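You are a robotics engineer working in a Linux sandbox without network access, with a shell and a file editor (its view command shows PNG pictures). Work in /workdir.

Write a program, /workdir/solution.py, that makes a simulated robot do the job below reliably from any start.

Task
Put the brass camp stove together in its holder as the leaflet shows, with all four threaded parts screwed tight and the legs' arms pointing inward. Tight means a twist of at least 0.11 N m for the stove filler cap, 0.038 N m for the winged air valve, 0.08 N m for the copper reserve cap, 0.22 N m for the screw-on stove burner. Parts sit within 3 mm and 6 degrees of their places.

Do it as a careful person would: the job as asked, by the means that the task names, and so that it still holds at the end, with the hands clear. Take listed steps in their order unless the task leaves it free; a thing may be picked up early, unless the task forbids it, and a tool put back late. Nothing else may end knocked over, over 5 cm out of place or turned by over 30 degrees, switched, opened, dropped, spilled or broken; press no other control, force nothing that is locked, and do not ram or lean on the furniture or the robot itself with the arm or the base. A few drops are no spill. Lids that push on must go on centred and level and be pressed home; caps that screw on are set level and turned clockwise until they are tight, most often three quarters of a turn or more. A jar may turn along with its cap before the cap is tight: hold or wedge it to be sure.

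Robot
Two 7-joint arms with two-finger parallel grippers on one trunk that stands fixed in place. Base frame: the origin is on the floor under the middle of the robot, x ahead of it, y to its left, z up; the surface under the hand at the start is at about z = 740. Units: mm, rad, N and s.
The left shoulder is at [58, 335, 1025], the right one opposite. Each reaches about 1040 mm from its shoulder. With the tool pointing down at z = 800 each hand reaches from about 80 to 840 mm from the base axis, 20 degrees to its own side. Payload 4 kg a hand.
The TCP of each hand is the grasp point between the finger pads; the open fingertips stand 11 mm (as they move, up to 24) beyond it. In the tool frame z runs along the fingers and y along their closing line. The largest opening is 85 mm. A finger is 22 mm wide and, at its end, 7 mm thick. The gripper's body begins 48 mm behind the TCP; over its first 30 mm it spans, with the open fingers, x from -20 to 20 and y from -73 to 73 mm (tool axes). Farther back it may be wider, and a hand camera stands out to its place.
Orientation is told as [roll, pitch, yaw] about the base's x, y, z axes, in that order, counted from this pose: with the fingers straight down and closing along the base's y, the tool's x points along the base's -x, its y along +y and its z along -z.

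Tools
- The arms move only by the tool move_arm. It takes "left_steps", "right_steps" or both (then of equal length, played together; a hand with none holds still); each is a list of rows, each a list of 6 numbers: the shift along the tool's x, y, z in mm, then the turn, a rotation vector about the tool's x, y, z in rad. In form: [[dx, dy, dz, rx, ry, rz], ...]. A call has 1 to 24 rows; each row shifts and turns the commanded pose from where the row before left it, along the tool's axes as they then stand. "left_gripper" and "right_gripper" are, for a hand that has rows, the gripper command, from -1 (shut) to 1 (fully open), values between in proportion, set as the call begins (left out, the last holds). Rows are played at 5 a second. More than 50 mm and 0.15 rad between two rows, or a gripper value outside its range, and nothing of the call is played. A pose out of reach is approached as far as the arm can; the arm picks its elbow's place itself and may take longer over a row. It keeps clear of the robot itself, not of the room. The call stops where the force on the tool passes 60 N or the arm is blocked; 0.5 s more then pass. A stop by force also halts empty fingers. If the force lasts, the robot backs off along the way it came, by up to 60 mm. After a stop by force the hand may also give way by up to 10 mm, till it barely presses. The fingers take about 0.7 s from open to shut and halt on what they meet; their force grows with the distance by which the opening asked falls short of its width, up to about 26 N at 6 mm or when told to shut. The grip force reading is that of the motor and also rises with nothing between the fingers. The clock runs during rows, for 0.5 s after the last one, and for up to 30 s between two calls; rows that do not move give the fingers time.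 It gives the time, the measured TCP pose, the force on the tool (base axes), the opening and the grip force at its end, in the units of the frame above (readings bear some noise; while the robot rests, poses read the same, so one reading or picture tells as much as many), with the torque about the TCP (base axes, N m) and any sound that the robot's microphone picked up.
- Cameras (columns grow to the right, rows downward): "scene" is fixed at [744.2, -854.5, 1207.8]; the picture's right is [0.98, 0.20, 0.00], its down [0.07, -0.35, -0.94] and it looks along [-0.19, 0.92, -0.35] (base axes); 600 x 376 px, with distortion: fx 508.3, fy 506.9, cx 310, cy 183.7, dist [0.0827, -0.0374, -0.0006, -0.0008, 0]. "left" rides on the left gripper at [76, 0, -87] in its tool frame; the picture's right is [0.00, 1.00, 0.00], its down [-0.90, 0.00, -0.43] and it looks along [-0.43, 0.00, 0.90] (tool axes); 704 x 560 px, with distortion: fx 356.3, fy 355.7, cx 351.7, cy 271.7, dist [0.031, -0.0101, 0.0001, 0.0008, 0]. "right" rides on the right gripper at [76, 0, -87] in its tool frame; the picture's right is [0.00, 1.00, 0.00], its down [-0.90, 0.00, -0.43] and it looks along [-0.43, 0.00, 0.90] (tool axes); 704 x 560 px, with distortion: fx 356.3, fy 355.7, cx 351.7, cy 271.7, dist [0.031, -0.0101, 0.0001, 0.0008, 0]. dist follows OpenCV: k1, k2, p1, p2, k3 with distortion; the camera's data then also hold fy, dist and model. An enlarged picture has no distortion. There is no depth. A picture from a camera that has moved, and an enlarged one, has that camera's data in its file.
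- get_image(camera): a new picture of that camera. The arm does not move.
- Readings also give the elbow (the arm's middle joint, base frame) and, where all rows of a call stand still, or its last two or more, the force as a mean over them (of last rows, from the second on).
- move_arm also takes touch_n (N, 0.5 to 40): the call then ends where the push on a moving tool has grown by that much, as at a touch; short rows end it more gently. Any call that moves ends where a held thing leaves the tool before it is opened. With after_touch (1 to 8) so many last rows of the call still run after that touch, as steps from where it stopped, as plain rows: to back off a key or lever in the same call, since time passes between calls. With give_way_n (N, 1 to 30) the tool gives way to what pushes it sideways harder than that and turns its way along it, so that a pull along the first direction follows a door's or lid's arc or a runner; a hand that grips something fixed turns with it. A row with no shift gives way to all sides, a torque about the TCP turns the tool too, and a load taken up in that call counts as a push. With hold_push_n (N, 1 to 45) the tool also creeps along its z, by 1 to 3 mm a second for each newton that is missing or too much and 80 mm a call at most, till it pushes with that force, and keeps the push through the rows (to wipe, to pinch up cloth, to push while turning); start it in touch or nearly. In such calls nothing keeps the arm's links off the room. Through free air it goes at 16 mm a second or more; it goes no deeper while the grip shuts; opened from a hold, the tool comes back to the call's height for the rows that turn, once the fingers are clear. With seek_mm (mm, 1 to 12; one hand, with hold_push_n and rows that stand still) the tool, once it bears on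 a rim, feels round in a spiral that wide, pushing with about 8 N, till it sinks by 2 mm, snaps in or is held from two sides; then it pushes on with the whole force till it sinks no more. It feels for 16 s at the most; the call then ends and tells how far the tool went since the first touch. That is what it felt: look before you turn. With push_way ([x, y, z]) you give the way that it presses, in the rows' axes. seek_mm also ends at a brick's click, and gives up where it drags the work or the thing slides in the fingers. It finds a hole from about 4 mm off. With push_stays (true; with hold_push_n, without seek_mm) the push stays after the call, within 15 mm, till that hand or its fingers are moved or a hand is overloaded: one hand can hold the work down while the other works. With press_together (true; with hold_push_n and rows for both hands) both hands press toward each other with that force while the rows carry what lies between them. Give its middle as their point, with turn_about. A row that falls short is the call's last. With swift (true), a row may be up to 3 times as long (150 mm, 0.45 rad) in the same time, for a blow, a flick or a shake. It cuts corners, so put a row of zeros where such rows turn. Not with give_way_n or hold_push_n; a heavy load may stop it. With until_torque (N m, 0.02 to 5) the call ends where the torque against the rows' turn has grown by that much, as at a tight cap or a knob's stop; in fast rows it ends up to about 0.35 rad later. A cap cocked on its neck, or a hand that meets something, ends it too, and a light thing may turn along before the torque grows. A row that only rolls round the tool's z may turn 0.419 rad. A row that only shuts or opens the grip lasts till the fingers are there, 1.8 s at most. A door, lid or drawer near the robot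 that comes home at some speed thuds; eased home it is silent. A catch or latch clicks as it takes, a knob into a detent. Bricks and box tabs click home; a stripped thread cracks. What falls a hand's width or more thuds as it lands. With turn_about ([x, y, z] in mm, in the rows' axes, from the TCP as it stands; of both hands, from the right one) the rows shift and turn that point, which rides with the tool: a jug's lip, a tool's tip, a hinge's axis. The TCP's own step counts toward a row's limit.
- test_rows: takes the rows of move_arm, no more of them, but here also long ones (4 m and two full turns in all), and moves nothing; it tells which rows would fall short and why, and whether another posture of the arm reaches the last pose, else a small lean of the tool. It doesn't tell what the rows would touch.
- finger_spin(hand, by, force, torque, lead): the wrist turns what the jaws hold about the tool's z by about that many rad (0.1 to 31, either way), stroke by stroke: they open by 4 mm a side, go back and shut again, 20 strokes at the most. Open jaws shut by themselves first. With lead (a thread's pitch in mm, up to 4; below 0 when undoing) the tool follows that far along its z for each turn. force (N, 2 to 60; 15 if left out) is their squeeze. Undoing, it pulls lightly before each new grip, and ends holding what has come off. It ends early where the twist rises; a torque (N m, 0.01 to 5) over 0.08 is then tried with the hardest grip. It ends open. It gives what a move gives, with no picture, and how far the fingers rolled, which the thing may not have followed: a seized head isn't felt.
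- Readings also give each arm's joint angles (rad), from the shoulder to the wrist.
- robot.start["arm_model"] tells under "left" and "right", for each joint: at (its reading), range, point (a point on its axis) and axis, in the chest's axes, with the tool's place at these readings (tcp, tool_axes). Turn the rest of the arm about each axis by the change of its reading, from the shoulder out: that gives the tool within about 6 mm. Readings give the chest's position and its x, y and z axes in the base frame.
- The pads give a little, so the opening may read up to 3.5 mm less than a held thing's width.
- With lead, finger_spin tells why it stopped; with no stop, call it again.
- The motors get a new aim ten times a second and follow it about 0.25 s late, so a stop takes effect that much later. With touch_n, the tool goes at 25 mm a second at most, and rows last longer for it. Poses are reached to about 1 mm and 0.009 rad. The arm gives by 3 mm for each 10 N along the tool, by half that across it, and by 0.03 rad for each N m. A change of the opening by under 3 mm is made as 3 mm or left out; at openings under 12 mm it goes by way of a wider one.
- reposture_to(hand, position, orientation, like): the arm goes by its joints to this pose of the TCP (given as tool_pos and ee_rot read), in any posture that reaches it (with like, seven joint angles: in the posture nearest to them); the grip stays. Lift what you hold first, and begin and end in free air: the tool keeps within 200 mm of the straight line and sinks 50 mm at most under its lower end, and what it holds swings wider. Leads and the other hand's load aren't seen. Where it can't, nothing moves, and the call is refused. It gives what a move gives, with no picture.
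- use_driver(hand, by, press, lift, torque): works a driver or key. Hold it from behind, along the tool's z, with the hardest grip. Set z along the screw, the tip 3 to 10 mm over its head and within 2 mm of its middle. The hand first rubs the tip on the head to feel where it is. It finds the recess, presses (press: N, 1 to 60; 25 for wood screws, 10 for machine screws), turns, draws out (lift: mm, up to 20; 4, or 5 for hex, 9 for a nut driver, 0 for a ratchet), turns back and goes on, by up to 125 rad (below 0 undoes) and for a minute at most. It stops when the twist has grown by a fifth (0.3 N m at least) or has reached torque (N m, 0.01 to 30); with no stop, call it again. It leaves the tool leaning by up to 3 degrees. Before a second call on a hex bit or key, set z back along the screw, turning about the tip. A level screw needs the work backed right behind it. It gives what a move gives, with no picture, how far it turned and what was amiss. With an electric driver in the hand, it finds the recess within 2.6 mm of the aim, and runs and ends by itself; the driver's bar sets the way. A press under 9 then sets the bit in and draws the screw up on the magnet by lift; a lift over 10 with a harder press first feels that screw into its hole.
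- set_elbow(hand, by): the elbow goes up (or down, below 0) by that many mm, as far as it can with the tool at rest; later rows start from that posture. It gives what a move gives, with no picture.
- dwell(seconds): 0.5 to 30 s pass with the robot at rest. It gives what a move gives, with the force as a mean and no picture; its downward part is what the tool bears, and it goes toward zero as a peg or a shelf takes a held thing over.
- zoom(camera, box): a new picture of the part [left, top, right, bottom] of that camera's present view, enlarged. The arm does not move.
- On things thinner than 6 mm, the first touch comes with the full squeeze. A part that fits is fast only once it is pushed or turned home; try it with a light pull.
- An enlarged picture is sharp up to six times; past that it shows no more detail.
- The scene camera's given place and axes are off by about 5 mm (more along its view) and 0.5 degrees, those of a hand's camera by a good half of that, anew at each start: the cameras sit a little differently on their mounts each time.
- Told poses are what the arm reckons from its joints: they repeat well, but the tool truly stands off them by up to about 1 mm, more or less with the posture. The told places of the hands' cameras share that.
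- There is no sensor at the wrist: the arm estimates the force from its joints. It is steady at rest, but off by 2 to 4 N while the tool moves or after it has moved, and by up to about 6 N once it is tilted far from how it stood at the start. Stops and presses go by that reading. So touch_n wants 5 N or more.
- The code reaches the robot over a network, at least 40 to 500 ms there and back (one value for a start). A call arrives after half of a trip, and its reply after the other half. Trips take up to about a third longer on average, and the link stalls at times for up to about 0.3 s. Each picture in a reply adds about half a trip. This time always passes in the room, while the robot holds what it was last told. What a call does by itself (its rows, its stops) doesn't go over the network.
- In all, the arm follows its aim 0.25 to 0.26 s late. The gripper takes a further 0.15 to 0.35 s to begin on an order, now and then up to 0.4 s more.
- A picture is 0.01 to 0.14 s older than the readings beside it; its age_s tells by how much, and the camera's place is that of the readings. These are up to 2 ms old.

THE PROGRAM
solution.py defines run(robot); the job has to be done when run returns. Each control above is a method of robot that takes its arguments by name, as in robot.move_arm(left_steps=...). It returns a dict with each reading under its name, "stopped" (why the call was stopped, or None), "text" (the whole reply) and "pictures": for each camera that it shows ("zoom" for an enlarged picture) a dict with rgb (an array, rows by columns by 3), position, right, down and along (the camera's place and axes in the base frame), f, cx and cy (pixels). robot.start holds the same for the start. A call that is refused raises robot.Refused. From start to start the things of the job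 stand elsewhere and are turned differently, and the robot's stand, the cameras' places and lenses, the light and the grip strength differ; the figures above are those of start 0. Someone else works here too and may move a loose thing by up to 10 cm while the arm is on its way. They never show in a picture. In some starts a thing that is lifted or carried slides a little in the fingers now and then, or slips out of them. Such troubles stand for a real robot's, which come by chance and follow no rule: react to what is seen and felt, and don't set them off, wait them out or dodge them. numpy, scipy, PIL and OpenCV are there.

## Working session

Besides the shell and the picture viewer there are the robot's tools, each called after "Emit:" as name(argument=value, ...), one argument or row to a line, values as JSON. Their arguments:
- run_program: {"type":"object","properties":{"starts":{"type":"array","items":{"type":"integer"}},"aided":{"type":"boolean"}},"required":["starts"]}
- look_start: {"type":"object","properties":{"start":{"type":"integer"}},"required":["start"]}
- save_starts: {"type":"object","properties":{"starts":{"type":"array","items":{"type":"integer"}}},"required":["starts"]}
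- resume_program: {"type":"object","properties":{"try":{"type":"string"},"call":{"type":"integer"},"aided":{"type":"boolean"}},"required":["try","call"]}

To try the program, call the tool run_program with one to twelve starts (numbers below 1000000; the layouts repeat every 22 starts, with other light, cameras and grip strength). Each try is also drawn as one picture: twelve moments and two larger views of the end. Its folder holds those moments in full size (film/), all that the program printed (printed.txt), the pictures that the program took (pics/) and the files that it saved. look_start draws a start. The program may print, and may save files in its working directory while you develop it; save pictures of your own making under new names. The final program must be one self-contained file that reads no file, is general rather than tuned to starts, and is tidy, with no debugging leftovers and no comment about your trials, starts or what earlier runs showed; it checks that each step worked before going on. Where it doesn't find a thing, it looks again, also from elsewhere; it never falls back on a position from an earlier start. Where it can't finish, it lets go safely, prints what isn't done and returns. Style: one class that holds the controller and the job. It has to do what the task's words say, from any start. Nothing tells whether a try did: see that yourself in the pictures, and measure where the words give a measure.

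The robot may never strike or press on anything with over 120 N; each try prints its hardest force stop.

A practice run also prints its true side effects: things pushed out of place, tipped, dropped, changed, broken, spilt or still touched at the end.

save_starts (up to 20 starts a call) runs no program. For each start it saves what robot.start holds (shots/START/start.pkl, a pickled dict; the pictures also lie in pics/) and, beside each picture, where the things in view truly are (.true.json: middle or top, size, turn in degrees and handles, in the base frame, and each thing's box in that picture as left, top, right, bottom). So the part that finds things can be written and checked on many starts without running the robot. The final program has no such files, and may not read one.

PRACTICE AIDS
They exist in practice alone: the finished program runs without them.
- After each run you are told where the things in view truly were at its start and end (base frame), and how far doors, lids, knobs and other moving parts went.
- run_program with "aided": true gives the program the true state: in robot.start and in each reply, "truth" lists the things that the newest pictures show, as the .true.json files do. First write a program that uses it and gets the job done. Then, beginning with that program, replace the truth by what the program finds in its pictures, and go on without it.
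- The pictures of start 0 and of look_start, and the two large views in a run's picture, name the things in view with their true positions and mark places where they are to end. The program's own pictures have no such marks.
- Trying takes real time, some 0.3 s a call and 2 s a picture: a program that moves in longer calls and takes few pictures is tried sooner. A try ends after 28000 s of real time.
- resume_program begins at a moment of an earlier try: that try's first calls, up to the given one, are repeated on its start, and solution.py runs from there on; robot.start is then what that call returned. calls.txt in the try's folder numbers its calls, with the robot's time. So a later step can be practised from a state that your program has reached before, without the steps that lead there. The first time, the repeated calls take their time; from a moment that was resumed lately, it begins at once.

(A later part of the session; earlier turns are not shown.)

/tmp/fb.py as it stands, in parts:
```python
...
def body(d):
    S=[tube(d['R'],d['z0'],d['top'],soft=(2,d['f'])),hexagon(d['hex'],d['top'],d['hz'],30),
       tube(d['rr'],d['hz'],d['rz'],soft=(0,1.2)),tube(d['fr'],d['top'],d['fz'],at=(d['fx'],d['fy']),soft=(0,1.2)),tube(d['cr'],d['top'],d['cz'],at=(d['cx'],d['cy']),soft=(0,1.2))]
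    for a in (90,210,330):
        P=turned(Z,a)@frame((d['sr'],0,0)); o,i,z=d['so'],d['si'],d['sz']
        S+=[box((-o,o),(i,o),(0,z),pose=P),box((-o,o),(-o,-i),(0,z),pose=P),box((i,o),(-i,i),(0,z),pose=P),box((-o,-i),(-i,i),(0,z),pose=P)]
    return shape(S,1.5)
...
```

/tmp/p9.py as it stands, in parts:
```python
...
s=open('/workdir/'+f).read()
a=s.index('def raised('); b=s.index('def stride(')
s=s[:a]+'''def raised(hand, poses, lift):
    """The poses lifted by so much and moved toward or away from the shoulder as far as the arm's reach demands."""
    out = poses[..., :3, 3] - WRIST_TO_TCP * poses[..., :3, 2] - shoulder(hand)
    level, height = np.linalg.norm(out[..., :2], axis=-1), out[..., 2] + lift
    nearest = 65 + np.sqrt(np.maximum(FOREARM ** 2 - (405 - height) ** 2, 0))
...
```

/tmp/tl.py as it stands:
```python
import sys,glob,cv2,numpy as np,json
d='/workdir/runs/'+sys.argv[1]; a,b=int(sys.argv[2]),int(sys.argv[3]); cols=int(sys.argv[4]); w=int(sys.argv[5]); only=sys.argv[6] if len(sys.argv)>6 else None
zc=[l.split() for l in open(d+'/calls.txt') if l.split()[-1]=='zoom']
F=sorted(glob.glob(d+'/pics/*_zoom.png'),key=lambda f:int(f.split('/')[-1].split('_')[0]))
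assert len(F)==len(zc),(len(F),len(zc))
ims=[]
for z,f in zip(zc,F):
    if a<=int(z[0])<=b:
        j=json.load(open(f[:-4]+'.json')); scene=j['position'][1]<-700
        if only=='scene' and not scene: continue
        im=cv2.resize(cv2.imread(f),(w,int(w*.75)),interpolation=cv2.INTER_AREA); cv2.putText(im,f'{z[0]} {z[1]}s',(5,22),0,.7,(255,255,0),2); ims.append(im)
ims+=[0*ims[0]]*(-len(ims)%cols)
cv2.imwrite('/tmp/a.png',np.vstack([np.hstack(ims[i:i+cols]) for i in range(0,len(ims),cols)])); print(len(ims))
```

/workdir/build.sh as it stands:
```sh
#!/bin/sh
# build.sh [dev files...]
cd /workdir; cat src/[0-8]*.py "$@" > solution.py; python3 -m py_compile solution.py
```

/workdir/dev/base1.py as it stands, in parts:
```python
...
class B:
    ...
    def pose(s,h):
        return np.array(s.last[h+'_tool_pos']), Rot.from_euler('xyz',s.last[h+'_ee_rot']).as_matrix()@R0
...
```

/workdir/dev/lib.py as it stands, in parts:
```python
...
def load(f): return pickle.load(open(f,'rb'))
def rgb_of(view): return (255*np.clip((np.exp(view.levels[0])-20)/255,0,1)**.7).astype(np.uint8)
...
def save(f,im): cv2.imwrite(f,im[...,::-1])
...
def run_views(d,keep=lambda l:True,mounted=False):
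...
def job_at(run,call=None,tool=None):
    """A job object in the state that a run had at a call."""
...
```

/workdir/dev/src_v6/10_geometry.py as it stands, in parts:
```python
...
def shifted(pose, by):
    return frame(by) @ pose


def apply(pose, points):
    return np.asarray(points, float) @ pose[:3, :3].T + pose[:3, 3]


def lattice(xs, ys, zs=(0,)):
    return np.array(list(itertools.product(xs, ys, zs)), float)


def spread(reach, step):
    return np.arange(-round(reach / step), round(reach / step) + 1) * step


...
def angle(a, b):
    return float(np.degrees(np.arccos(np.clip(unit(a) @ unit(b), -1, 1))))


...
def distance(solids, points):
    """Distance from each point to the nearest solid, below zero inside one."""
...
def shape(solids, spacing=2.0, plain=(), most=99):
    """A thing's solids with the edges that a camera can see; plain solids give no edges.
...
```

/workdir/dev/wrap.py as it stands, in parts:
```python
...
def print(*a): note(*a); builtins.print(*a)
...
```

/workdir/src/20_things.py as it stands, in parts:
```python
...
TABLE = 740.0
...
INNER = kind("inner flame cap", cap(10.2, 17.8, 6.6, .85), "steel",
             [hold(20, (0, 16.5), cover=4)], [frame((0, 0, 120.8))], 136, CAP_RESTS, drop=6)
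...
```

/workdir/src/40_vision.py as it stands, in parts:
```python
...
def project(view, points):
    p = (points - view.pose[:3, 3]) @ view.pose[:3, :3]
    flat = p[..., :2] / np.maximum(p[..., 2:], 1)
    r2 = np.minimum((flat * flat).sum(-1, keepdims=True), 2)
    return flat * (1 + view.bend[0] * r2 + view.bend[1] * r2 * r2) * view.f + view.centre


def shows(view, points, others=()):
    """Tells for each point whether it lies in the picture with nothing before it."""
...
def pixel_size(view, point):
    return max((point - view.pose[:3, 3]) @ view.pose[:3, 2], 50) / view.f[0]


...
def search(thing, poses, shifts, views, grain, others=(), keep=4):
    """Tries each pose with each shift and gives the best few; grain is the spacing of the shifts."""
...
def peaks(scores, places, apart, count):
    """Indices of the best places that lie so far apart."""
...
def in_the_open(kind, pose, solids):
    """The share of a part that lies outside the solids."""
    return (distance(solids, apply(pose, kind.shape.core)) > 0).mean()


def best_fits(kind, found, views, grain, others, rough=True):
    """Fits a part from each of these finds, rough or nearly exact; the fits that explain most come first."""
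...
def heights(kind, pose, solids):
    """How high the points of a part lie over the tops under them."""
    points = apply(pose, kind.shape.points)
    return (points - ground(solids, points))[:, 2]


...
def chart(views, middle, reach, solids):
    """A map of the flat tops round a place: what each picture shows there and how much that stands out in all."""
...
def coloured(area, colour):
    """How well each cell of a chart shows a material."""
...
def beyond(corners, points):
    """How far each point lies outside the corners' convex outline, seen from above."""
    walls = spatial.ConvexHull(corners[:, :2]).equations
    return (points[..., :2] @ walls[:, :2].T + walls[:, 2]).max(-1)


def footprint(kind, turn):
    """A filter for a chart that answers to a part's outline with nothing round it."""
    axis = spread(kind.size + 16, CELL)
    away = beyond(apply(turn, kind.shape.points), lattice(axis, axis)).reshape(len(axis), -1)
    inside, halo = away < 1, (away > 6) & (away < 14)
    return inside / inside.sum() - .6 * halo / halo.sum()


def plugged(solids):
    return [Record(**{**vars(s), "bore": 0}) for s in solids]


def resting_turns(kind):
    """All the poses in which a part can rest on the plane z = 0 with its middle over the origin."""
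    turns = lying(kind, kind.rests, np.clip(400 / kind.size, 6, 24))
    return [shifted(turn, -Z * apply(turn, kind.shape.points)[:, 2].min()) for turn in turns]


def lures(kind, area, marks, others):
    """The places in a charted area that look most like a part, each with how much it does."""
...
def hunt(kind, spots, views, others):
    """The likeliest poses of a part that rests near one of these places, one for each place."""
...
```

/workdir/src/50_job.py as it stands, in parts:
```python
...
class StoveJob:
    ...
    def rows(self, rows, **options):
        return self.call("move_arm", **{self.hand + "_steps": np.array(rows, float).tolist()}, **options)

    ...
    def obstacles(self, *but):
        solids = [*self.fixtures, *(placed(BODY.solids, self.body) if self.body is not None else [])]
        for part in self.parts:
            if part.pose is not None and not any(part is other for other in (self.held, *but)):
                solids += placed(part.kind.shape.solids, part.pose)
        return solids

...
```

View /tmp/b.png

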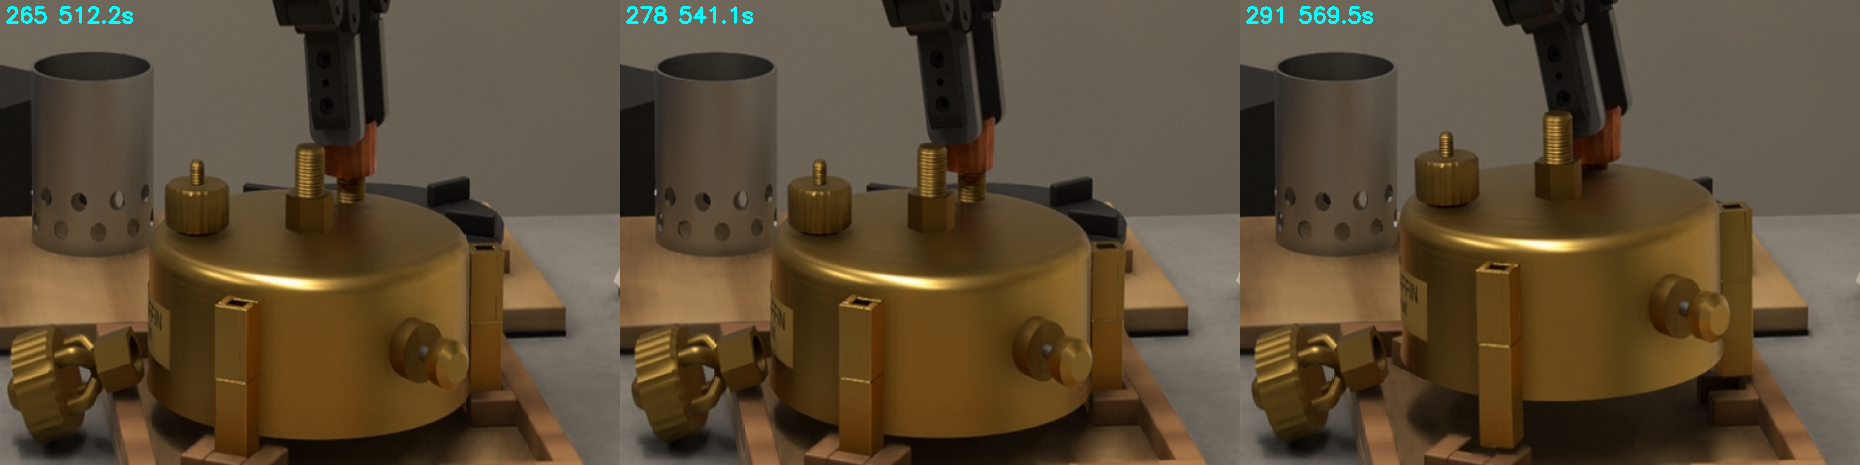

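View /tmp/a.png

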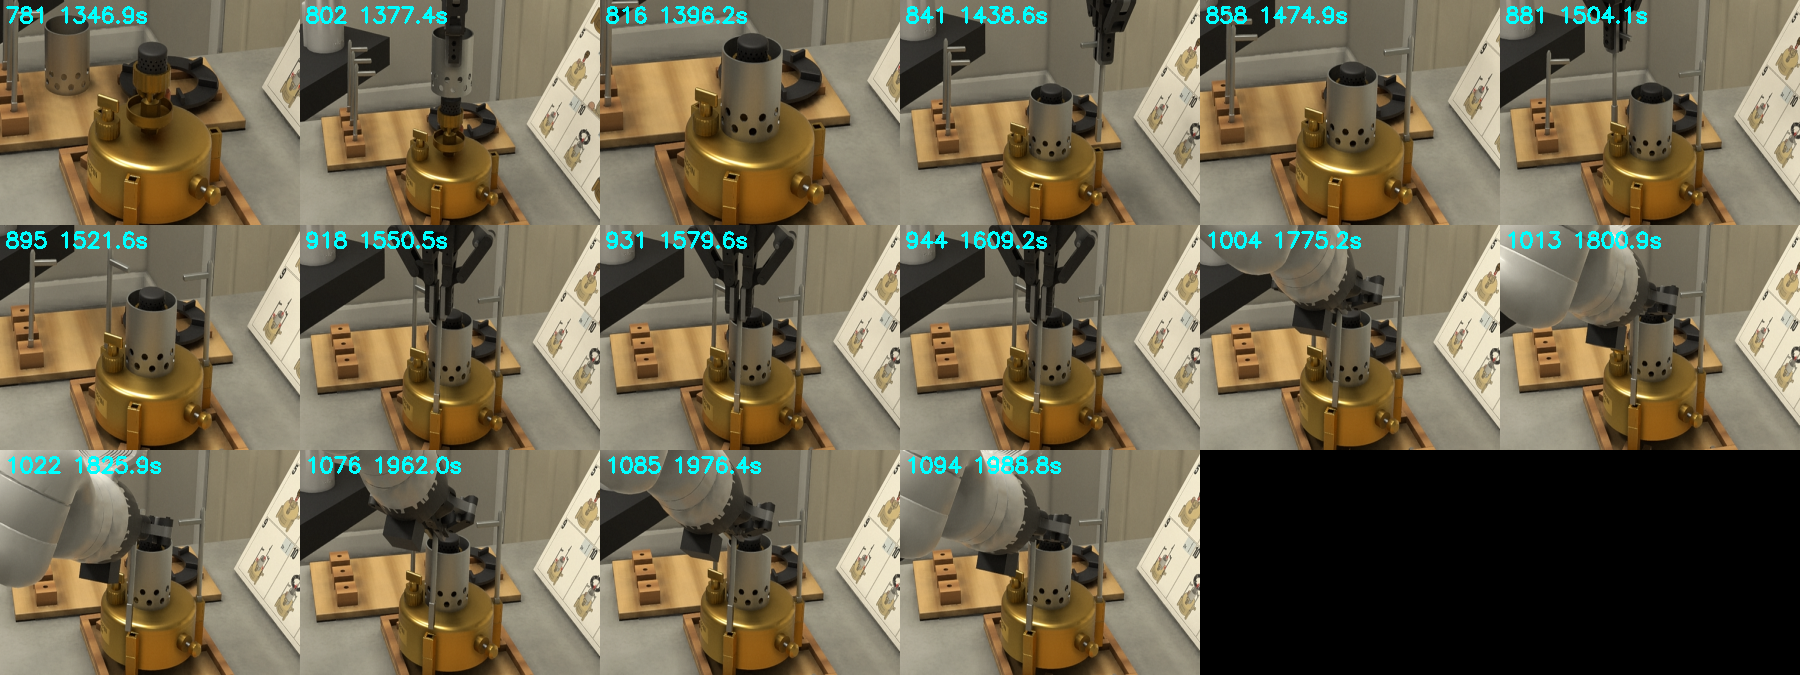

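```bash
cd /workdir
./build.sh dev/wrap.py; python3 /tmp/tl.py 039_start124 917 931 2 760
```

```text
4
```

View /tmp/a.png

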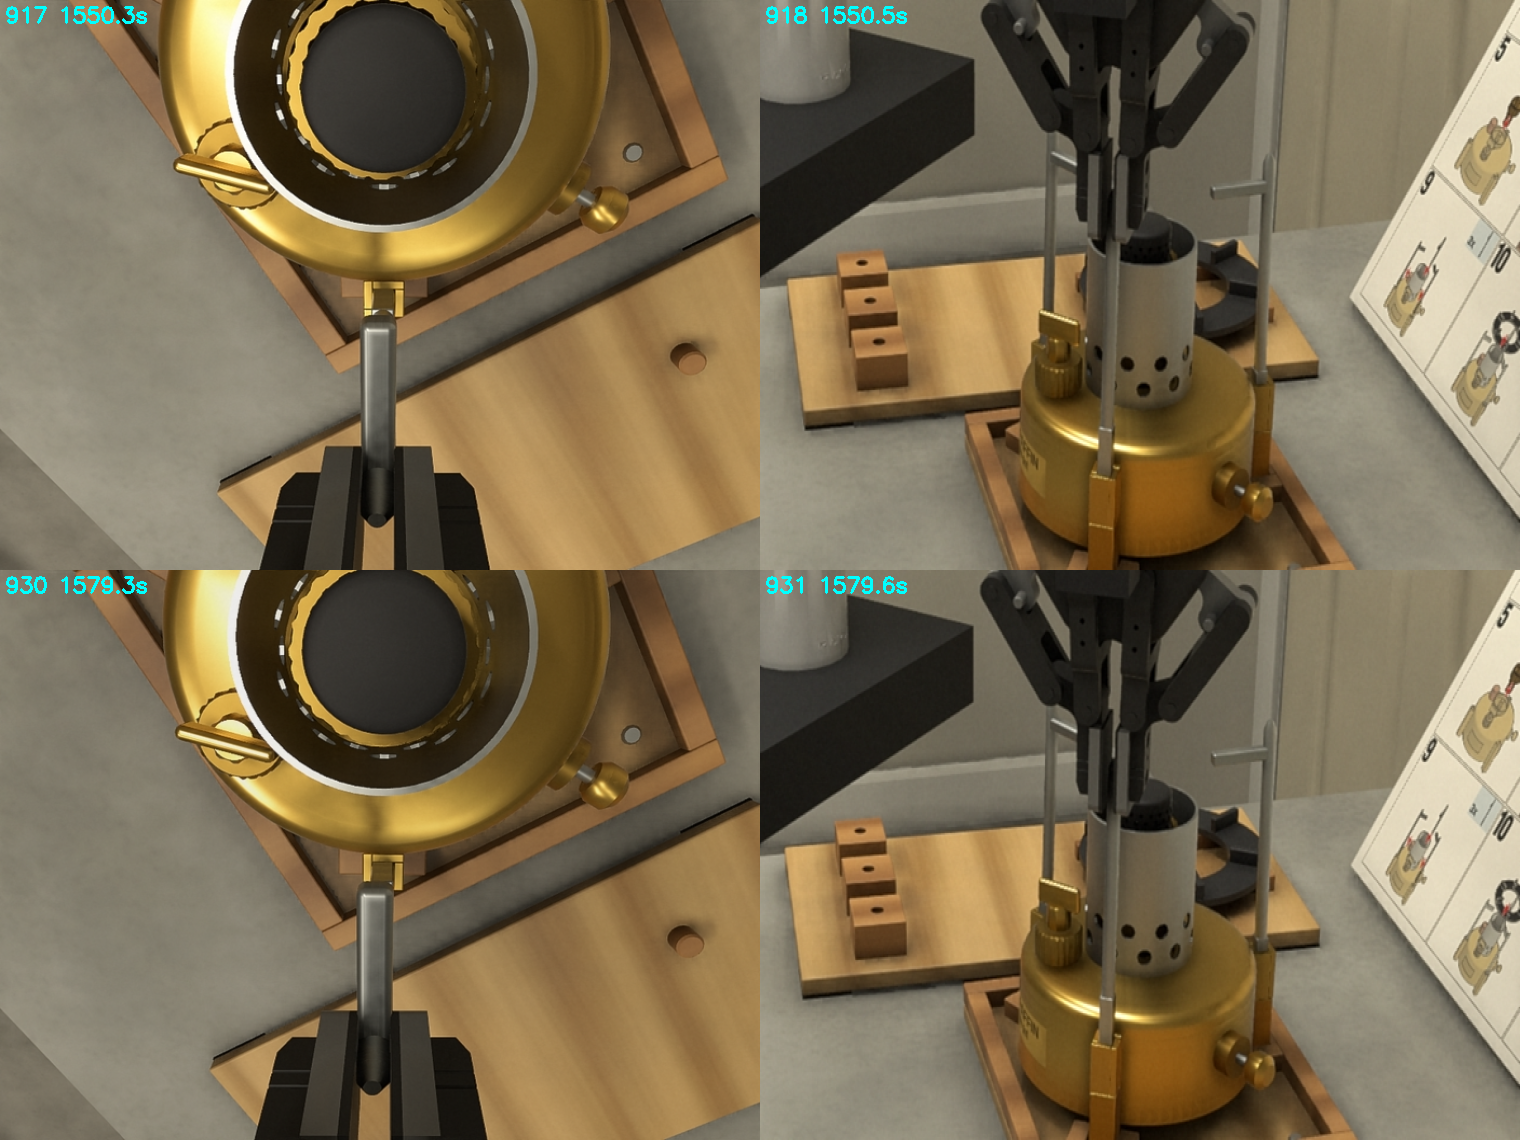

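Emit:
run_program(
  starts=[116,124],
  aided=true,
)

```text
start 116: the program ran to its end; ended at 1517 s after 900 calls; force stops 0; side effects: none; picture: runs/040_start116/film.png
truly, at the start (base frame, mm): spirit cup middle [430.0, 1.0, 746.0], turned -60.0 degrees; inner flame cap middle [824.0, -114.0, 749.0], turned 0.0 degrees; black outer flame cap middle [778.0, -143.0, 764.0], turned 8.0 degrees; stove windshield middle [386.0, 209.0, 787.0], turned -44.0 degrees; stove leg middle [335.0, 170.0, 820.0], turned -134.0 degrees; stove leg middle [371.0, 136.0, 820.0], turned -134.0 degrees; stove leg middle [407.0, 101.0, 820.0], turned -134.0 degrees; iron pot ring middle [501.0, 271.0, 768.0], turned -44.0 degrees; stove filler cap middle [701.0, 151.0, 751.0], turned 125.0 degrees; winged air valve middle [561.0, -45.0, 746.0], turned 101.0 degrees; copper reserve cap middle [727.0, 29.0, 761.0], turned -30.0 degrees; screw-on stove burner middle [530.0, 30.0, 764.0], turned -153.0 degrees; brass stove body middle [610.0, 93.0, 796.0], turned -45.0 degrees; stove burner board middle [737.0, -87.0, 751.0], turned -33.0 degrees; stove frame board middle [439.0, 206.0, 756.0], turned -44.0 degrees; stove leaflet middle [824.0, 292.0, 873.0], turned -35.0 degrees
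truly, at the end (base frame, mm): spirit cup middle [601.0, 92.0, 833.0], turned -31.0 degrees; inner flame cap middle [601.0, 92.0, 879.0], turned 29.0 degrees; black outer flame cap middle [601.0, 93.0, 882.0], turned 53.0 degrees; stove windshield middle [601.0, 91.0, 850.0], turned -20.0 degrees; stove leg middle [641.0, 131.0, 851.0], turned 44.0 degrees; stove leg middle [548.0, 107.0, 851.0], turned 164.0 degrees; stove leg middle [615.0, 38.0, 851.0], turned -76.0 degrees; iron pot ring middle [601.0, 92.0, 914.0], turned -45.0 degrees; stove filler cap middle [569.0, 60.0, 828.0], turned 139.0 degrees; winged air valve middle [569.0, 60.0, 842.0], turned 180.0 degrees; screw-on stove burner middle [601.0, 92.0, 857.0], turned -164.0 degrees; stove frame board middle [439.0, 206.0, 756.0], turned -44.0 degrees
Setback with the filler cap: it is no longer where it was.
The stove is put together.
calls 900 real 1480 sim 1516.4

start 124: the program ran to its end; ended at 427 s after 206 calls; force stops 0; side effects: none; picture: runs/040_start124/film.png
truly, at the start (base frame, mm): spirit cup middle [439.0, -160.0, 746.0], turned -57.0 degrees; inner flame cap middle [629.0, 69.0, 749.0], turned 77.0 degrees; black outer flame cap middle [491.0, -80.0, 752.0], turned -82.0 degrees; stove windshield middle [407.0, 93.0, 787.0], turned -47.0 degrees; stove leg middle [354.0, 58.0, 820.0], turned -137.0 degrees; stove leg middle [388.0, 21.0, 820.0], turned -137.0 degrees; stove leg middle [422.0, -16.0, 820.0], turned -137.0 degrees; iron pot ring middle [526.0, 148.0, 768.0], turned -47.0 degrees; stove filler cap middle [841.0, -91.0, 751.0], turned -81.0 degrees; winged air valve middle [524.0, -149.0, 746.0], turned -23.0 degrees; copper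 reserve cap middle [690.0, -114.0, 751.0], turned -135.0 degrees; screw-on stove burner middle [579.0, -316.0, 757.0], turned 1.0 degrees; stove frame board middle [460.0, 87.0, 756.0], turned -47.0 degrees; brass stove body middle [610.0, -49.0, 796.0], turned -45.0 degrees
truly, at the end (base frame, mm): spirit cup middle [439.0, -160.0, 746.0], turned -57.0 degrees; inner flame cap middle [629.0, 69.0, 749.0], turned 77.0 degrees; black outer flame cap middle [491.0, -80.0, 752.0], turned -82.0 degrees; stove windshield middle [407.0, 93.0, 787.0], turned -47.0 degrees; stove leg middle [354.0, 58.0, 820.0], turned -137.0 degrees; stove leg middle [388.0, 21.0, 820.0], turned -137.0 degrees; stove leg middle [422.0, -16.0, 820.0], turned -137.0 degrees; iron pot ring middle [526.0, 148.0, 768.0], turned -47.0 degrees; stove filler cap middle [841.0, -91.0, 751.0], turned -81.0 degrees; winged air valve middle [524.0, -149.0, 746.0], turned -23.0 degrees; copper reserve cap middle [690.0, -114.0, 751.0], turned -135.0 degrees; screw-on stove burner middle [579.0, -316.0, 757.0], turned 1.0 degrees; door lever middle [644.0, 801.0, 1021.0], turned to -0.0 degrees (shut 0.0, open 40.0); light switch rocker middle [837.0, 554.0, 1193.0], turned to 7.0 degrees (shut -7.0, open 7.0)
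truly, parts that move: light switch rocker turns from -7 (shut) to 7 (open) degrees: 7 at the start, 7 to 7 on the way, 7 at the end; door lever turns from 0 (shut) to 40 (open) degrees: -0 at the start, -0 to -0 on the way, -0 at the end
Stopped: the inner flame cap was not found.
Not done: seating the filler cap, seating the reserve cap, seating the air valve, seating the spirit cup, seating the burner, seating the inner flame cap, seating the outer flame cap, seating the windshield, seating the leg, seating the leg, seating the leg, seating the pot ring.
calls 206 real 495 sim 426.5
```

```bash
cd /workdir && export OMP_NUM_THREADS=1 OPENBLAS_NUM_THREADS=1; cut -c1-170 runs/040_start124/log.txt | sed -n 18,70p; grep -n -A4 "^def parking" src/30_arm.py; grep "inner flame" -A3 runs/038_start14/log.txt | head -8 | cut -c1-170
```

```text
  85   183  found r [406.9  92.8 752.1] tilt 0.1 moved 1 [2, 0.79, 0.84, 0.91]
hunt outer flame cap [([491, -81, 751], 0.69), ([514, 301, 755], 0.26)]
  85   183 == outer flame cap real 251
  91   192  found r [491.5 -80.5 739.6] tilt 0.6 moved 0 [2, 0.69, 0.75, 0.93]
hunt inner flame cap [([516, 296, 773], 0.32), ([706, -99, 753], 0.31)]
  91   192 == inner flame cap real 266
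 101   215  WEAK l [502.4 312.  771.5] tilt 71.3 moved 30 [3, 0.13, 0.14, 0.94]
 111   237  WEAK r [ 701.5 -107.8  746.7] tilt 80.5 moved 16 [3, 0.29, 0.33, 0.95]
 121   259  WEAK l [529.7 249.  763.4] tilt 56.5 moved 15 [3, 0.26, 0.28, 0.96]
 131   282  WEAK l [290.3  14.8 767.6] tilt 61.1 moved 11 [3, 0.14, 0.15, 0.91]
hunt inner flame cap [([319, 102, 749], 0.25), ([231, -18, 766], 0.24)]
 177   360  WEAK r [325.   85.  743.3] tilt 66.1 moved 27 [3, 0.18, 0.22, 0.97]
 186   377  WEAK r [236.  -29.6 777.7] tilt 92.0 moved 25 [3, 0.15, 0.16, 0.97, 'unsure']
 195   397  WEAK r [604.3  45.2 757.2] tilt 94.8 moved 22 [3, 0.14, 0.16, 0.87, 'unsure']
 204   415  WEAK r [ 694.4 -105.9  753. ] tilt 74.5 moved 25 [3, 0.25, 0.26, 0.77]
Stopped: the inner flame cap was not found.
 204   415  RECOVER 85.1 0.0
Not done: seating the filler cap, seating the reserve cap, seating the air valve, seating the spirit cup, seating the burner, seating the inner flame cap, seating the out
calls 206 real 495 sim 426.5
130:def parking(hand):
131-    return attitude(60 * SIDES[hand], 0, (420, 500 * SIDES[hand], 1060))
132-
133-
134-def raised(hand, poses, lift):
hunt inner flame cap [([673, -128, 752], 0.38), ([303, 20, 777], 0.23)]
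  91   213 == inner flame cap real 718
 100   236  WEAK r [ 671.4 -125.7  744.2] tilt 60.4 moved 15 [3, 0.3, 0.36, 0.95]
 111   266  WEAK r [282.9  36.8 772.4] tilt 87.4 moved 27 [3, 0.16, 0.17, 0.88]
 120   288  WEAK r [688.5 -59.8 769.9] tilt 89.0 moved 3 [3, 0.21, 0.22, 0.83]
--
hunt inner flame cap [([630, 69, 749], 0.38), ([680, -133, 748], 0.25)]
 171   382  found r [629.1  69.  739.4] tilt 1.1 moved 2 [2, 0.55, 0.6, 0.96]
```

```bash
cd /workdir && export OMP_NUM_THREADS=1 OPENBLAS_NUM_THREADS=1; cat > /tmp/i124.py <<'E'
exec(open('/workdir/dev/lib.py').read())
run=sys.argv[1]; T=np.array([629,69,749.])
job=job_at(run,91); part=job.parts[5]; kind=part.kind; part.pose=None; others=job.obstacles(part)
for name,keep in (('over',lambda l:l['tag']=='over'),('scan',lambda l:132<=l['call']<=168)):
    V=run_views('/workdir/runs/'+run,keep,True)
    if name=='over':
        for v in V: v.pose=shifted(v.carrier,job.offsets[v.camera])@job.mounts[v.camera]; v.white=job.whites[v.camera]
        V=[v for v in V if v.f[0]>430]
    area=chart(V,job.body[:3,3],470,others)
    spots=lures(kind,area,job.marks,others)
    print(name,len(V),[(s[:2].round().astype(int).tolist(),round(l,2)) for s,l in spots][:20])
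    at=np.unravel_index(np.linalg.norm(area.places[...,:2]-T[:2],axis=2).argmin(),area.odd.shape); sl=np.s_[at[0]-3:at[0]+4,at[1]-3:at[1]+4]
    free=np.minimum(*(distance(plugged(others), area.places + Z * height) for height in (7, 16)))
    print(' odd',area.odd[sl].mean(),'col',coloured(area,'steel')[sl].mean(),'free',free[at],'seen by',sum(s[at] for s,_ in area.layers))
    f=hunt(kind,[(T*[1,1,0]+Z*TABLE,.3)],V,others)[0]; print(' at truth',f.pose[:3,3],f.score,f.share,f.count,f.promise)
    ims=[]
    for v in V:
        if shows(v,T[None]+Z*8,others)[0]:
            u,w=project(v,T[None])[0].astype(int); r=int(55/pixel_size(v,T)); im=np.pad(rgb_of(v),((r,r),(r,r),(0,0)))[w:w+2*r,u:u+2*r]; ims.append(cv2.resize(im,(260,260)))
    g=lambda a:cv2.resize(cv2.cvtColor((np.clip(a[at[0]-30:at[0]+30,at[1]-30:at[1]+30],0,1)*255).astype(np.uint8),cv2.COLOR_GRAY2RGB),(260,260),interpolation=0)
    ims=[g(area.odd),g(coloured(area,'steel'))]+ims; ims=(ims+[0*ims[0]]*7)[:7]
    globals().setdefault('R',[]).append(np.hstack(ims))
save('/tmp/a.png',np.vstack(R))
E
python3 /tmp/i124.py 040_start124
```

```text
over 12 [([483, 240], np.float64(0.74)), ([501, 258], np.float64(0.71)), ([673, -132], np.float64(0.71)), ([353, 155], np.float64(0.71)), ([238, -5], np.float64(0.71)), ([711, -95], np.float64(0.68)), ([401, -175], np.float64(0.68)), ([396, 170], np.float64(0.67)), ([268, 25], np.float64(0.67)), ([658, -152], np.float64(0.66)), ([463, 3], np.float64(0.65)), ([691, -57], np.float64(0.64)), ([308, 30], np.float64(0.64)), ([608, 35], np.float64(0.63)), ([336, 108], np.float64(0.62)), ([516, 310], np.float64(0.62)), ([518, 273], np.float64(0.59)), ([628, 73], np.float64(0.58)), ([591, -365], np.float64(0.58)), ([393, 40], np.float64(0.58))]
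 odd 0.762170895375805 col 0.7844219371878841 free 10.29888866610173 seen by 1
 at truth [629.1   70.31 737.9 ] 0.3994694549759619 0.43858417244235814 240 0.21879843152462866
scan 12 [([673, -132], np.float64(0.76)), ([601, -310], np.float64(0.76)), ([236, -5], np.float64(0.72)), ([606, 33], np.float64(0.69)), ([321, 108], np.float64(0.69)), ([726, -82], np.float64(0.69)), ([466, 225], np.float64(0.68)), ([363, 70], np.float64(0.67)), ([348, 138], np.float64(0.66)), ([258, 18], np.float64(0.65)), ([403, 168], np.float64(0.61)), ([651, 48], np.float64(0.61)), ([726, -27], np.float64(0.61)), ([568, 58], np.float64(0.6)), ([708, -10], np.float64(0.6)), ([493, 253], np.float64(0.59)), ([688, -57], np.float64(0.59)), ([311, 135], np.float64(0.57)), ([708, -97], np.float64(0.57)), ([608, 138], np.float64(0.56))]
 odd 0.616327834163873 col 0.869289038200631 free 10.29888866610173 seen by 3
 at truth [631.    69.94 740.24] 0.44530888398812907 0.46931062429482867 436 0.24390572081774936
```

View /tmp/a.png

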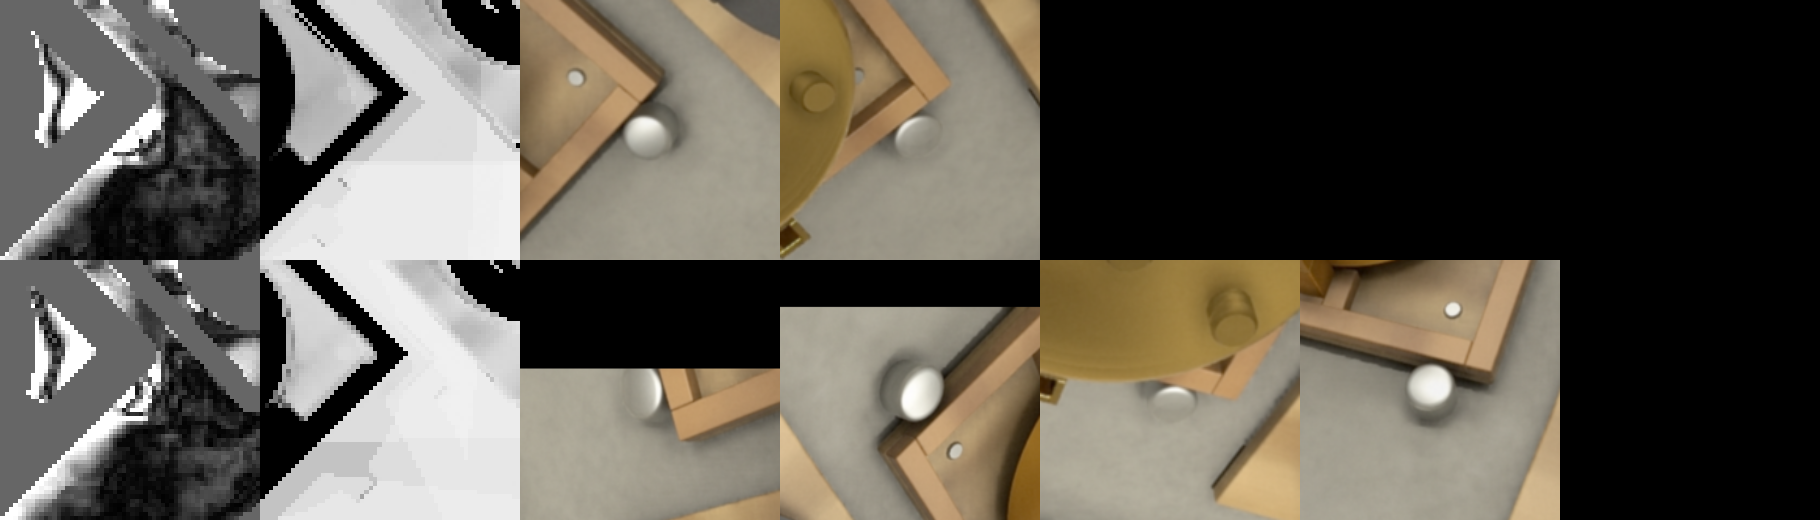

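```bash
cd /workdir && python3 - <<'E'
import glob,re,collections
C=collections.defaultdict(list); n=0
for f in sorted(glob.glob('runs/0[2-4]*_start*/log.txt')):
    L=open(f).read().split('\n')
    if not any('cal right' in l for l in L): continue
    n+=1; kind=None; seen=set(); w=collections.Counter()
    for l in L:
        m=re.search(r'== (.*) real',l)
        if m:
            kind=m.group(1)
            if kind in seen: break
            seen.add(kind)
        if 'WEAK' in l: w[kind]+=1
    for k,v in w.items(): C[k].append(f.split('/')[1].replace('_start',':')+f'({v})')
print(n)
for k,v in C.items(): print(k,' '.join(v))
E
grep -n "INNER = " -A9 src/20_things.py; ls runs | grep -c start; du -sh runs; df -h /workdir /tmp | tail -2; free -g | head -2
```

```text
72
filler cap 024:11(5)
spirit cup 024:6(2)
air valve 025:11(2) 031:46(1) 036:2(1) 036:9(1) 038:9(1)
inner flame cap 025:19(3) 025:36(4) 031:47(2) 031:49(2) 036:14(4) 036:3(1) 037:14(4) 038:14(4) 040:124(8)
burner 031:50(1) 036:5(1)
reserve cap 036:12(2)
windshield 038:18(3)
109:INNER = kind("inner flame cap", cap(10.2, 17.8, 6.6, .85), "steel",
110-             [hold(20, (0, 16.5), cover=4)], [frame((0, 0, 120.8))], 136, CAP_RESTS, drop=6)
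111-OUTER = kind("outer flame cap", cap(14.75, 23.6, 11.4, .75), "black",
112-             [hold(30, (0, 22.5))], [frame((0, 0, 120.8))], 139, CAP_RESTS, drop=4)
113-WINDSHIELD = kind("windshield", shape([tube(29, 0, 70, 27.5)], 2.5), "steel",
114-                  [hold(58, (30, 70), cover=10)], [frame((0, 0, 66.2))], 145, [(0, 0), (15, 0), (90, 0)],
115-                  topples=25, spare=[end_hold(70)])
116-LEG = kind("leg", shape([box((-3.45, 3.45), (-3.45, 3.45), (0, 30), .5), tube(3.25, 30, 133, soft=(0, 1)),
117-                         tube(1.6, 133, 137), box((0, 31.7), (-2.5, 2.5), (119, 125.1), .5)], .9, most=10), "steel",
118-           [hold(6.5, (100, 134), rolls=(0, 180), cover=15), hold(6.5, (70, 105), rolls=(90, 270), cover=18)],
133
8.6G	runs
/dev/vda        252G   12G   70G  14% /
/dev/vda        252G   12G   70G  14% /
               total        used        free      shared  buff/cache   available
Mem:               3           0           3           0           0           3
```

```bash
cd /workdir && export OMP_NUM_THREADS=1 OPENBLAS_NUM_THREADS=1; mkdir -p /tmp/inner; cat > dev/inner_cache.py <<'E'
"""caches the survey chart at the moment the inner cap is looked for, for each logged run"""
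exec(open('/workdir/dev/lib.py').read())
import re,os
runs=[]; where={}
for f in sorted(glob.glob('/workdir/runs/0[2-4]*_start*/log.txt')):
    L=open(f).read().split('\n'); run=f.split('/')[3]
    if not any('cal right' in l for l in L) or run<'031': continue
    at=[i for i,l in enumerate(L) if '== inner flame cap' in l]
    if not at: continue
    runs.append((run,int(L[at[0]].split()[0])))
    for l in L[at[0]+1:]:
        if '==' in l: break
        m=re.search(r'found . \[(.*?)\]',l)
        if m: where[int(run.split('start')[1])%22]=np.array(m.group(1).split(),float)
def survey_state(run,call):
    job=job_at(run,call); part=job.parts[5]; part.pose=None
    V=run_views('/workdir/runs/'+run,lambda l:l['tag']=='over',True)
    for v in V: v.pose=shifted(v.carrier,job.offsets[v.camera])@job.mounts[v.camera]; v.white=job.whites[v.camera]
    return job,[v for v in V if v.f[0]>430]
if __name__=='__main__' and len(sys.argv)>1 and sys.argv[1] in '01':
    for run,call in runs[int(sys.argv[1])::2]:
        try: job,V=survey_state(run,call)
        except Exception as e: print(run,'skip',e); continue
        others=job.obstacles(); ps=[p.pose for p in job.parts]
        for p in job.parts: p.pose=None
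        area=chart(V,job.body[:3,3],470,[s for s in job.obstacles()])
        pickle.dump(dict(places=area.places.astype(np.float32),layers=area.layers,odd=area.odd,others=[vars(s) for s in others],marks=job.marks,truth=where[int(run.split('start')[1])%22]),open(f'/tmp/inner/{run}.pkl','wb'))
    print(len(runs))
E
(python3 dev/inner_cache.py 0 & python3 dev/inner_cache.py 1; wait) 2>&1 | tail; ls /tmp/inner | wc -l; du -sh /tmp/inner
```

```text
48
48
48
328M	/tmp/inner
```

```bash
cd /workdir && export OMP_NUM_THREADS=1 OPENBLAS_NUM_THREADS=1; cat > dev/inner_lure.py <<'E'
exec(open('/workdir/dev/lib.py').read())
kind=INNER; FP=[footprint(kind,t) for t in resting_turns(kind)]
def rank(signs,A,T):
    lure=np.max([cv2.filter2D(signs,-1,f) for f in FP],axis=0).ravel(); P=A.places.reshape(-1,3)
    best=peaks(lure,P,min(kind.size+8,32),60); d=np.linalg.norm((P[best]-T)[:,:2],axis=1)
    return int(np.argmax(d<14))+1 if (d<14).any() else 99
R={}
for f in sorted(glob.glob('/tmp/inner/*.pkl'))[int(sys.argv[1])::2]:
    D=load(f); A=Record(**D); others=[Record(**s) for s in D['others']]; T=D['truth']
    free=np.minimum(*(distance(plugged(others),A.places+Z*h) for h in (7,16)))>3
    base=free*np.interp(beyond(A.marks,A.places),(60,140),(1,.4))
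    steel,wood=coloured(A,'steel'),coloured(A,'wood')
    tot,cnt=np.zeros(A.odd.shape),np.zeros(A.odd.shape)+.3; gr=tot.copy()
    for seen,logs in A.layers:
        light=logs.mean(1); warm=logs[:,0]-logs[:,2]
        grey=1/(1+np.exp((abs(warm)-.2)/.04)); gr[seen]+=grey
        tot[seen]+=grey/(1+np.exp(-(light-.08)/.04)); cnt+=seen
    bright,grey=tot/cnt,gr/cnt
    V={'now':steel*(.15+A.odd),'nowood':steel*(1-.8*wood)*(.15+A.odd),'grey':grey*(.15+A.odd),'g+s':(.3*steel+grey)*(.15+A.odd),
       'bright':bright*(.15+A.odd),'g+b':(grey+2*bright)*(.15+A.odd),'s+g+b':(.3*steel+grey+2*bright)*(.15+A.odd)}
    R[f.split('/')[-1][:-4]]={k:rank(v*base,A,T) for k,v in V.items()}
pickle.dump(R,open(f'/tmp/lure{sys.argv[1]}.pkl','wb'))
E
(python3 dev/inner_lure.py 0 & python3 dev/inner_lure.py 1; wait) 2>&1 | tail -5; python3 - <<'E'
import pickle,numpy as np
R={**pickle.load(open('/tmp/lure0.pkl','rb')),**pickle.load(open('/tmp/lure1.pkl','rb'))}
runs=sorted(R,key=lambda r:int(r.split('start')[1])%22)
print('layout ',' '.join(f"{int(r.split('start')[1])%22:2d}" for r in runs))
for k in R[runs[0]]: print(f'{k:7s}',' '.join(f'{R[r][k]:2d}' for r in runs))
E
```

```text
layout   0  0  0  1  1  1  2  2  2  3  3  4  4  4  5  5  6  6  6  6  7  7  8  8  8  9  9  9 10 10 10 11 11 12 12 13 13 13 14 14 14 14 15 16 17 17 18 19
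now      8 12 15  1  1  1  7  3  3  6 11  5  7  4  2  3 13 12  9  8 16 19  1  3  1 11  9 12  2  4  1 10 15  3  2 10 15  5 26 23 21 24  1  1  4  7  1  1
nowood   1  3  9  4  5  5  8  3  3  6  9  8  8  7  2  3  9 12  8  8 12 15  2  2  1  6  4  6  1  1  1 47 50  1  1  6  9  3 19 13 13 15  1  1  2  4  1  1
grey     1  5  6  8  8  8  9  4  5  6  9  8 10  8  3  4 10 15 11 11 16 19  2  3  1  6  4  6  2  1  1 99 99  1  1  8 13  6 20 20 21 19  1  1  2  4  1  1
g+s      1  4  8  5  5  5  8  4  5  6  9  8  8  7  3  4  9 14 10 10 14 18  2  2  1  6  5  7  1  1  1 99 99  1  1  9 10  5 20 15 15 18  1  1  2  4  1  1
bright  99 99 99  9  5  9 38 40 44  4  9 20 12 12 15 15  8 17 14 13  5  4 17 10 17 16  5  5 22 11 20  2  4  1  4  5  5  6  1  1  1 10  5 10 31 35  5 25
g+b     12 20 22  9  5  8 32 26 29  4 11 15 10  9 14 13  6 13 14 13  5  4 12  6 12 12  5  5 14  7 15  5 14  1  4  4  4  8  3  3  3 11  3  7 17 16  5 17
s+g+b   13 19 20  8  5  5 30 20 27  4 11 13 10  9 12 13  7 13 13 12  5  5 12  5 12 10  5  5 13  6 14  7 17  1  4  4  4  8  4  3  3 10  3  6 14 14  5 15
```

```bash
cd /workdir && export OMP_NUM_THREADS=1 OPENBLAS_NUM_THREADS=1; cat > dev/inner_tiles.py <<'E'
import sys; half=int(sys.argv[1]); sys.argv=sys.argv[:1]
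exec(open('/workdir/dev/inner_cache.py').read())
kind=INNER; turns=resting_turns(kind); FP=[footprint(kind,t) for t in turns]; OUT={}
for run,call in runs[half::2]:
    t0=time.time(); job,V=survey_state(run,call); D=load(f'/tmp/inner/{run}.pkl'); A=Record(**D); others=job.obstacles(); T=D['truth']
    free=np.minimum(*(distance(plugged(others),A.places+Z*h) for h in (7,16)))>3
    near_kit=np.interp(beyond(A.marks,A.places),(60,140),(1,.4))
    signs=coloured(A,'steel')*(.15+A.odd)*free*near_kit
    lure=np.max([cv2.filter2D(signs,-1,f) for f in FP],axis=0).ravel(); P=A.places.reshape(-1,3).astype(float)
    best=peaks(lure,P,18,90); shifts=lattice(*[spread(min(6+kind.size/3,21),3)]*2,(0,4,9)); rows=[]; t1=time.time(); ts=0
    for at in best:
        near=[v for v in V if shows(v,P[at][None]+Z*10)[0]]
        if not near: continue
        t=time.time(); S=search(kind.shape,[shifted(t_,P[at]) for t_ in turns],shifts,near,3,others,3); ts+=time.time()-t
        F=best_fits(kind,S,near,3,others); f=F[0]; m=apply(f.pose,kind.shape.middle)
        rows.append(dict(lure=lure[at],raw=S[0].share,score=f.score,share=f.share,count=f.count,tint=f.tint,open=in_the_open(kind,f.pose,plugged(others)),pose=f.pose,mid=m,
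                         true=np.linalg.norm((m-T)[:2])<13,views=len(near),low=heights(kind,f.pose,others).min(),tilt=angle(f.pose[:3,2],Z)))
    OUT[run]=rows; pickle.dump(OUT,open(f'/tmp/tiles{half}.pkl','wb'))
    if len(OUT)<3: print(run,len(turns),len(rows),round(ts),round(time.time()-t1),flush=True)
E
(python3 dev/inner_tiles.py 0 & python3 dev/inner_tiles.py 1; wait) > /tmp/tiles.log 2>&1 & sleep 240; cat /tmp/tiles.log; sed -n '/^def plan_move/,/^def /p' src/35_grasp.py | head -5; grep -n "^def \|^[A-Z_]* = " src/35_grasp.py src/30_arm.py | cut -c1-140
```

```text
031_start45 17 90 11 21
031_start44 17 90 12 22
031_start47 17 90 12 22
031_start46 17 90 11 22
def plan_move(arms, kind, pose, goals, solids):
    """The best move of a part to one of the goals, each of which is listed with the most that it may cost."""
    best = None
    for (goal, most), arm in itertools.product(goals, arms):
        best = choose_grasp(arm, kind, pose, goal, solids, min(most, best.cost) if best else most) or best
src/35_grasp.py:5:BACK = frame((0, 0, -45))
src/35_grasp.py:8:def grips(kind, hold):
src/35_grasp.py:34:def open_balls(width, gap):
src/35_grasp.py:42:def approach_slack(hand, tools, rise):
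src/35_grasp.py:47:def arm_costs(arm, site, tools, solids):
src/35_grasp.py:63:def best_poses(hand, site, tools, table, budget, width, gap, solids):
src/35_grasp.py:80:def choose_grasp(arm, kind, pose, goal, solids, limit):
src/35_grasp.py:113:def plan_move(arms, kind, pose, goals, solids):
src/35_grasp.py:121:def seat_goal(kind, seat):
src/35_grasp.py:130:def rack_goal(hole):
src/35_grasp.py:136:def resting(kind, tilt, roll):
src/35_grasp.py:142:def onward_costs(arms, kind, bases, lean, solids):
src/35_grasp.py:154:def has_footing(kind, poses, solids):
src/35_grasp.py:162:def aside_goal(arms, kind, spots, solids, earlier):
src/35_grasp.py:187:def free_spots(kind, body, marks, solids, count=6):
src/35_grasp.py:202:def twisting_centre(hand, kind, pose, run, solids):
src/35_grasp.py:213:def grounded(kind, pose, solids):
src/30_arm.py:5:SIDES = {"left": 1, "right": -1}
src/30_arm.py:6:CAMERAS = (*SIDES, "scene")
src/30_arm.py:8:POINTING_DOWN = frame(axes=np.diag([-1.0, 1, -1]))
src/30_arm.py:9:CAMERA = frame((76, 0, -87), np.array([[0, -.9026, -.4305], [1, 0, 0], [0, -.4305, .9026]]))
src/30_arm.py:10:FULL_OPENING = 85.3
src/30_arm.py:11:ELBOW_SWING = .3
src/30_arm.py:12:PAD_LENGTH = 37.5
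src/30_arm.py:15:def shoulder(hand):
src/30_arm.py:19:def attitude(yaw, pitch=0.0, at=(0, 0, 0)):
src/30_arm.py:23:def fingertip(opening):
src/30_arm.py:28:def zyz(axes):
src/30_arm.py:33:def posture(hand, poses, swing=ELBOW_SWING):
src/30_arm.py:57:def sweep(hand, start, goal, by_joints):
src/30_arm.py:70:def hand_solids(opening):
src/30_arm.py:82:def hand_balls(opening):
src/30_arm.py:101:def clearance(hand, poses, balls, solids, limit=25.0):
src/30_arm.py:122:def load_balls(kind, in_hand):
src/30_arm.py:130:def parking(hand):
src/30_arm.py:134:def raised(hand, poses, lift):
src/30_arm.py:145:def stride(a, b):
src/30_arm.py:150:def lifted_way(hand, line, balls, solids, margin, strain, loaded):
src/30_arm.py:184:def route(hand, start, goal, balls, solids, loaded):
src/30_arm.py:203:def effort(hand, poses, start):
src/30_arm.py:209:def standpoints(hand, point, backs, balls, solids, lowest):
src/30_arm.py:219:def pick_standpoints(hand, poses, start, points, solids, count, twist=0.0, axis=Z):
```

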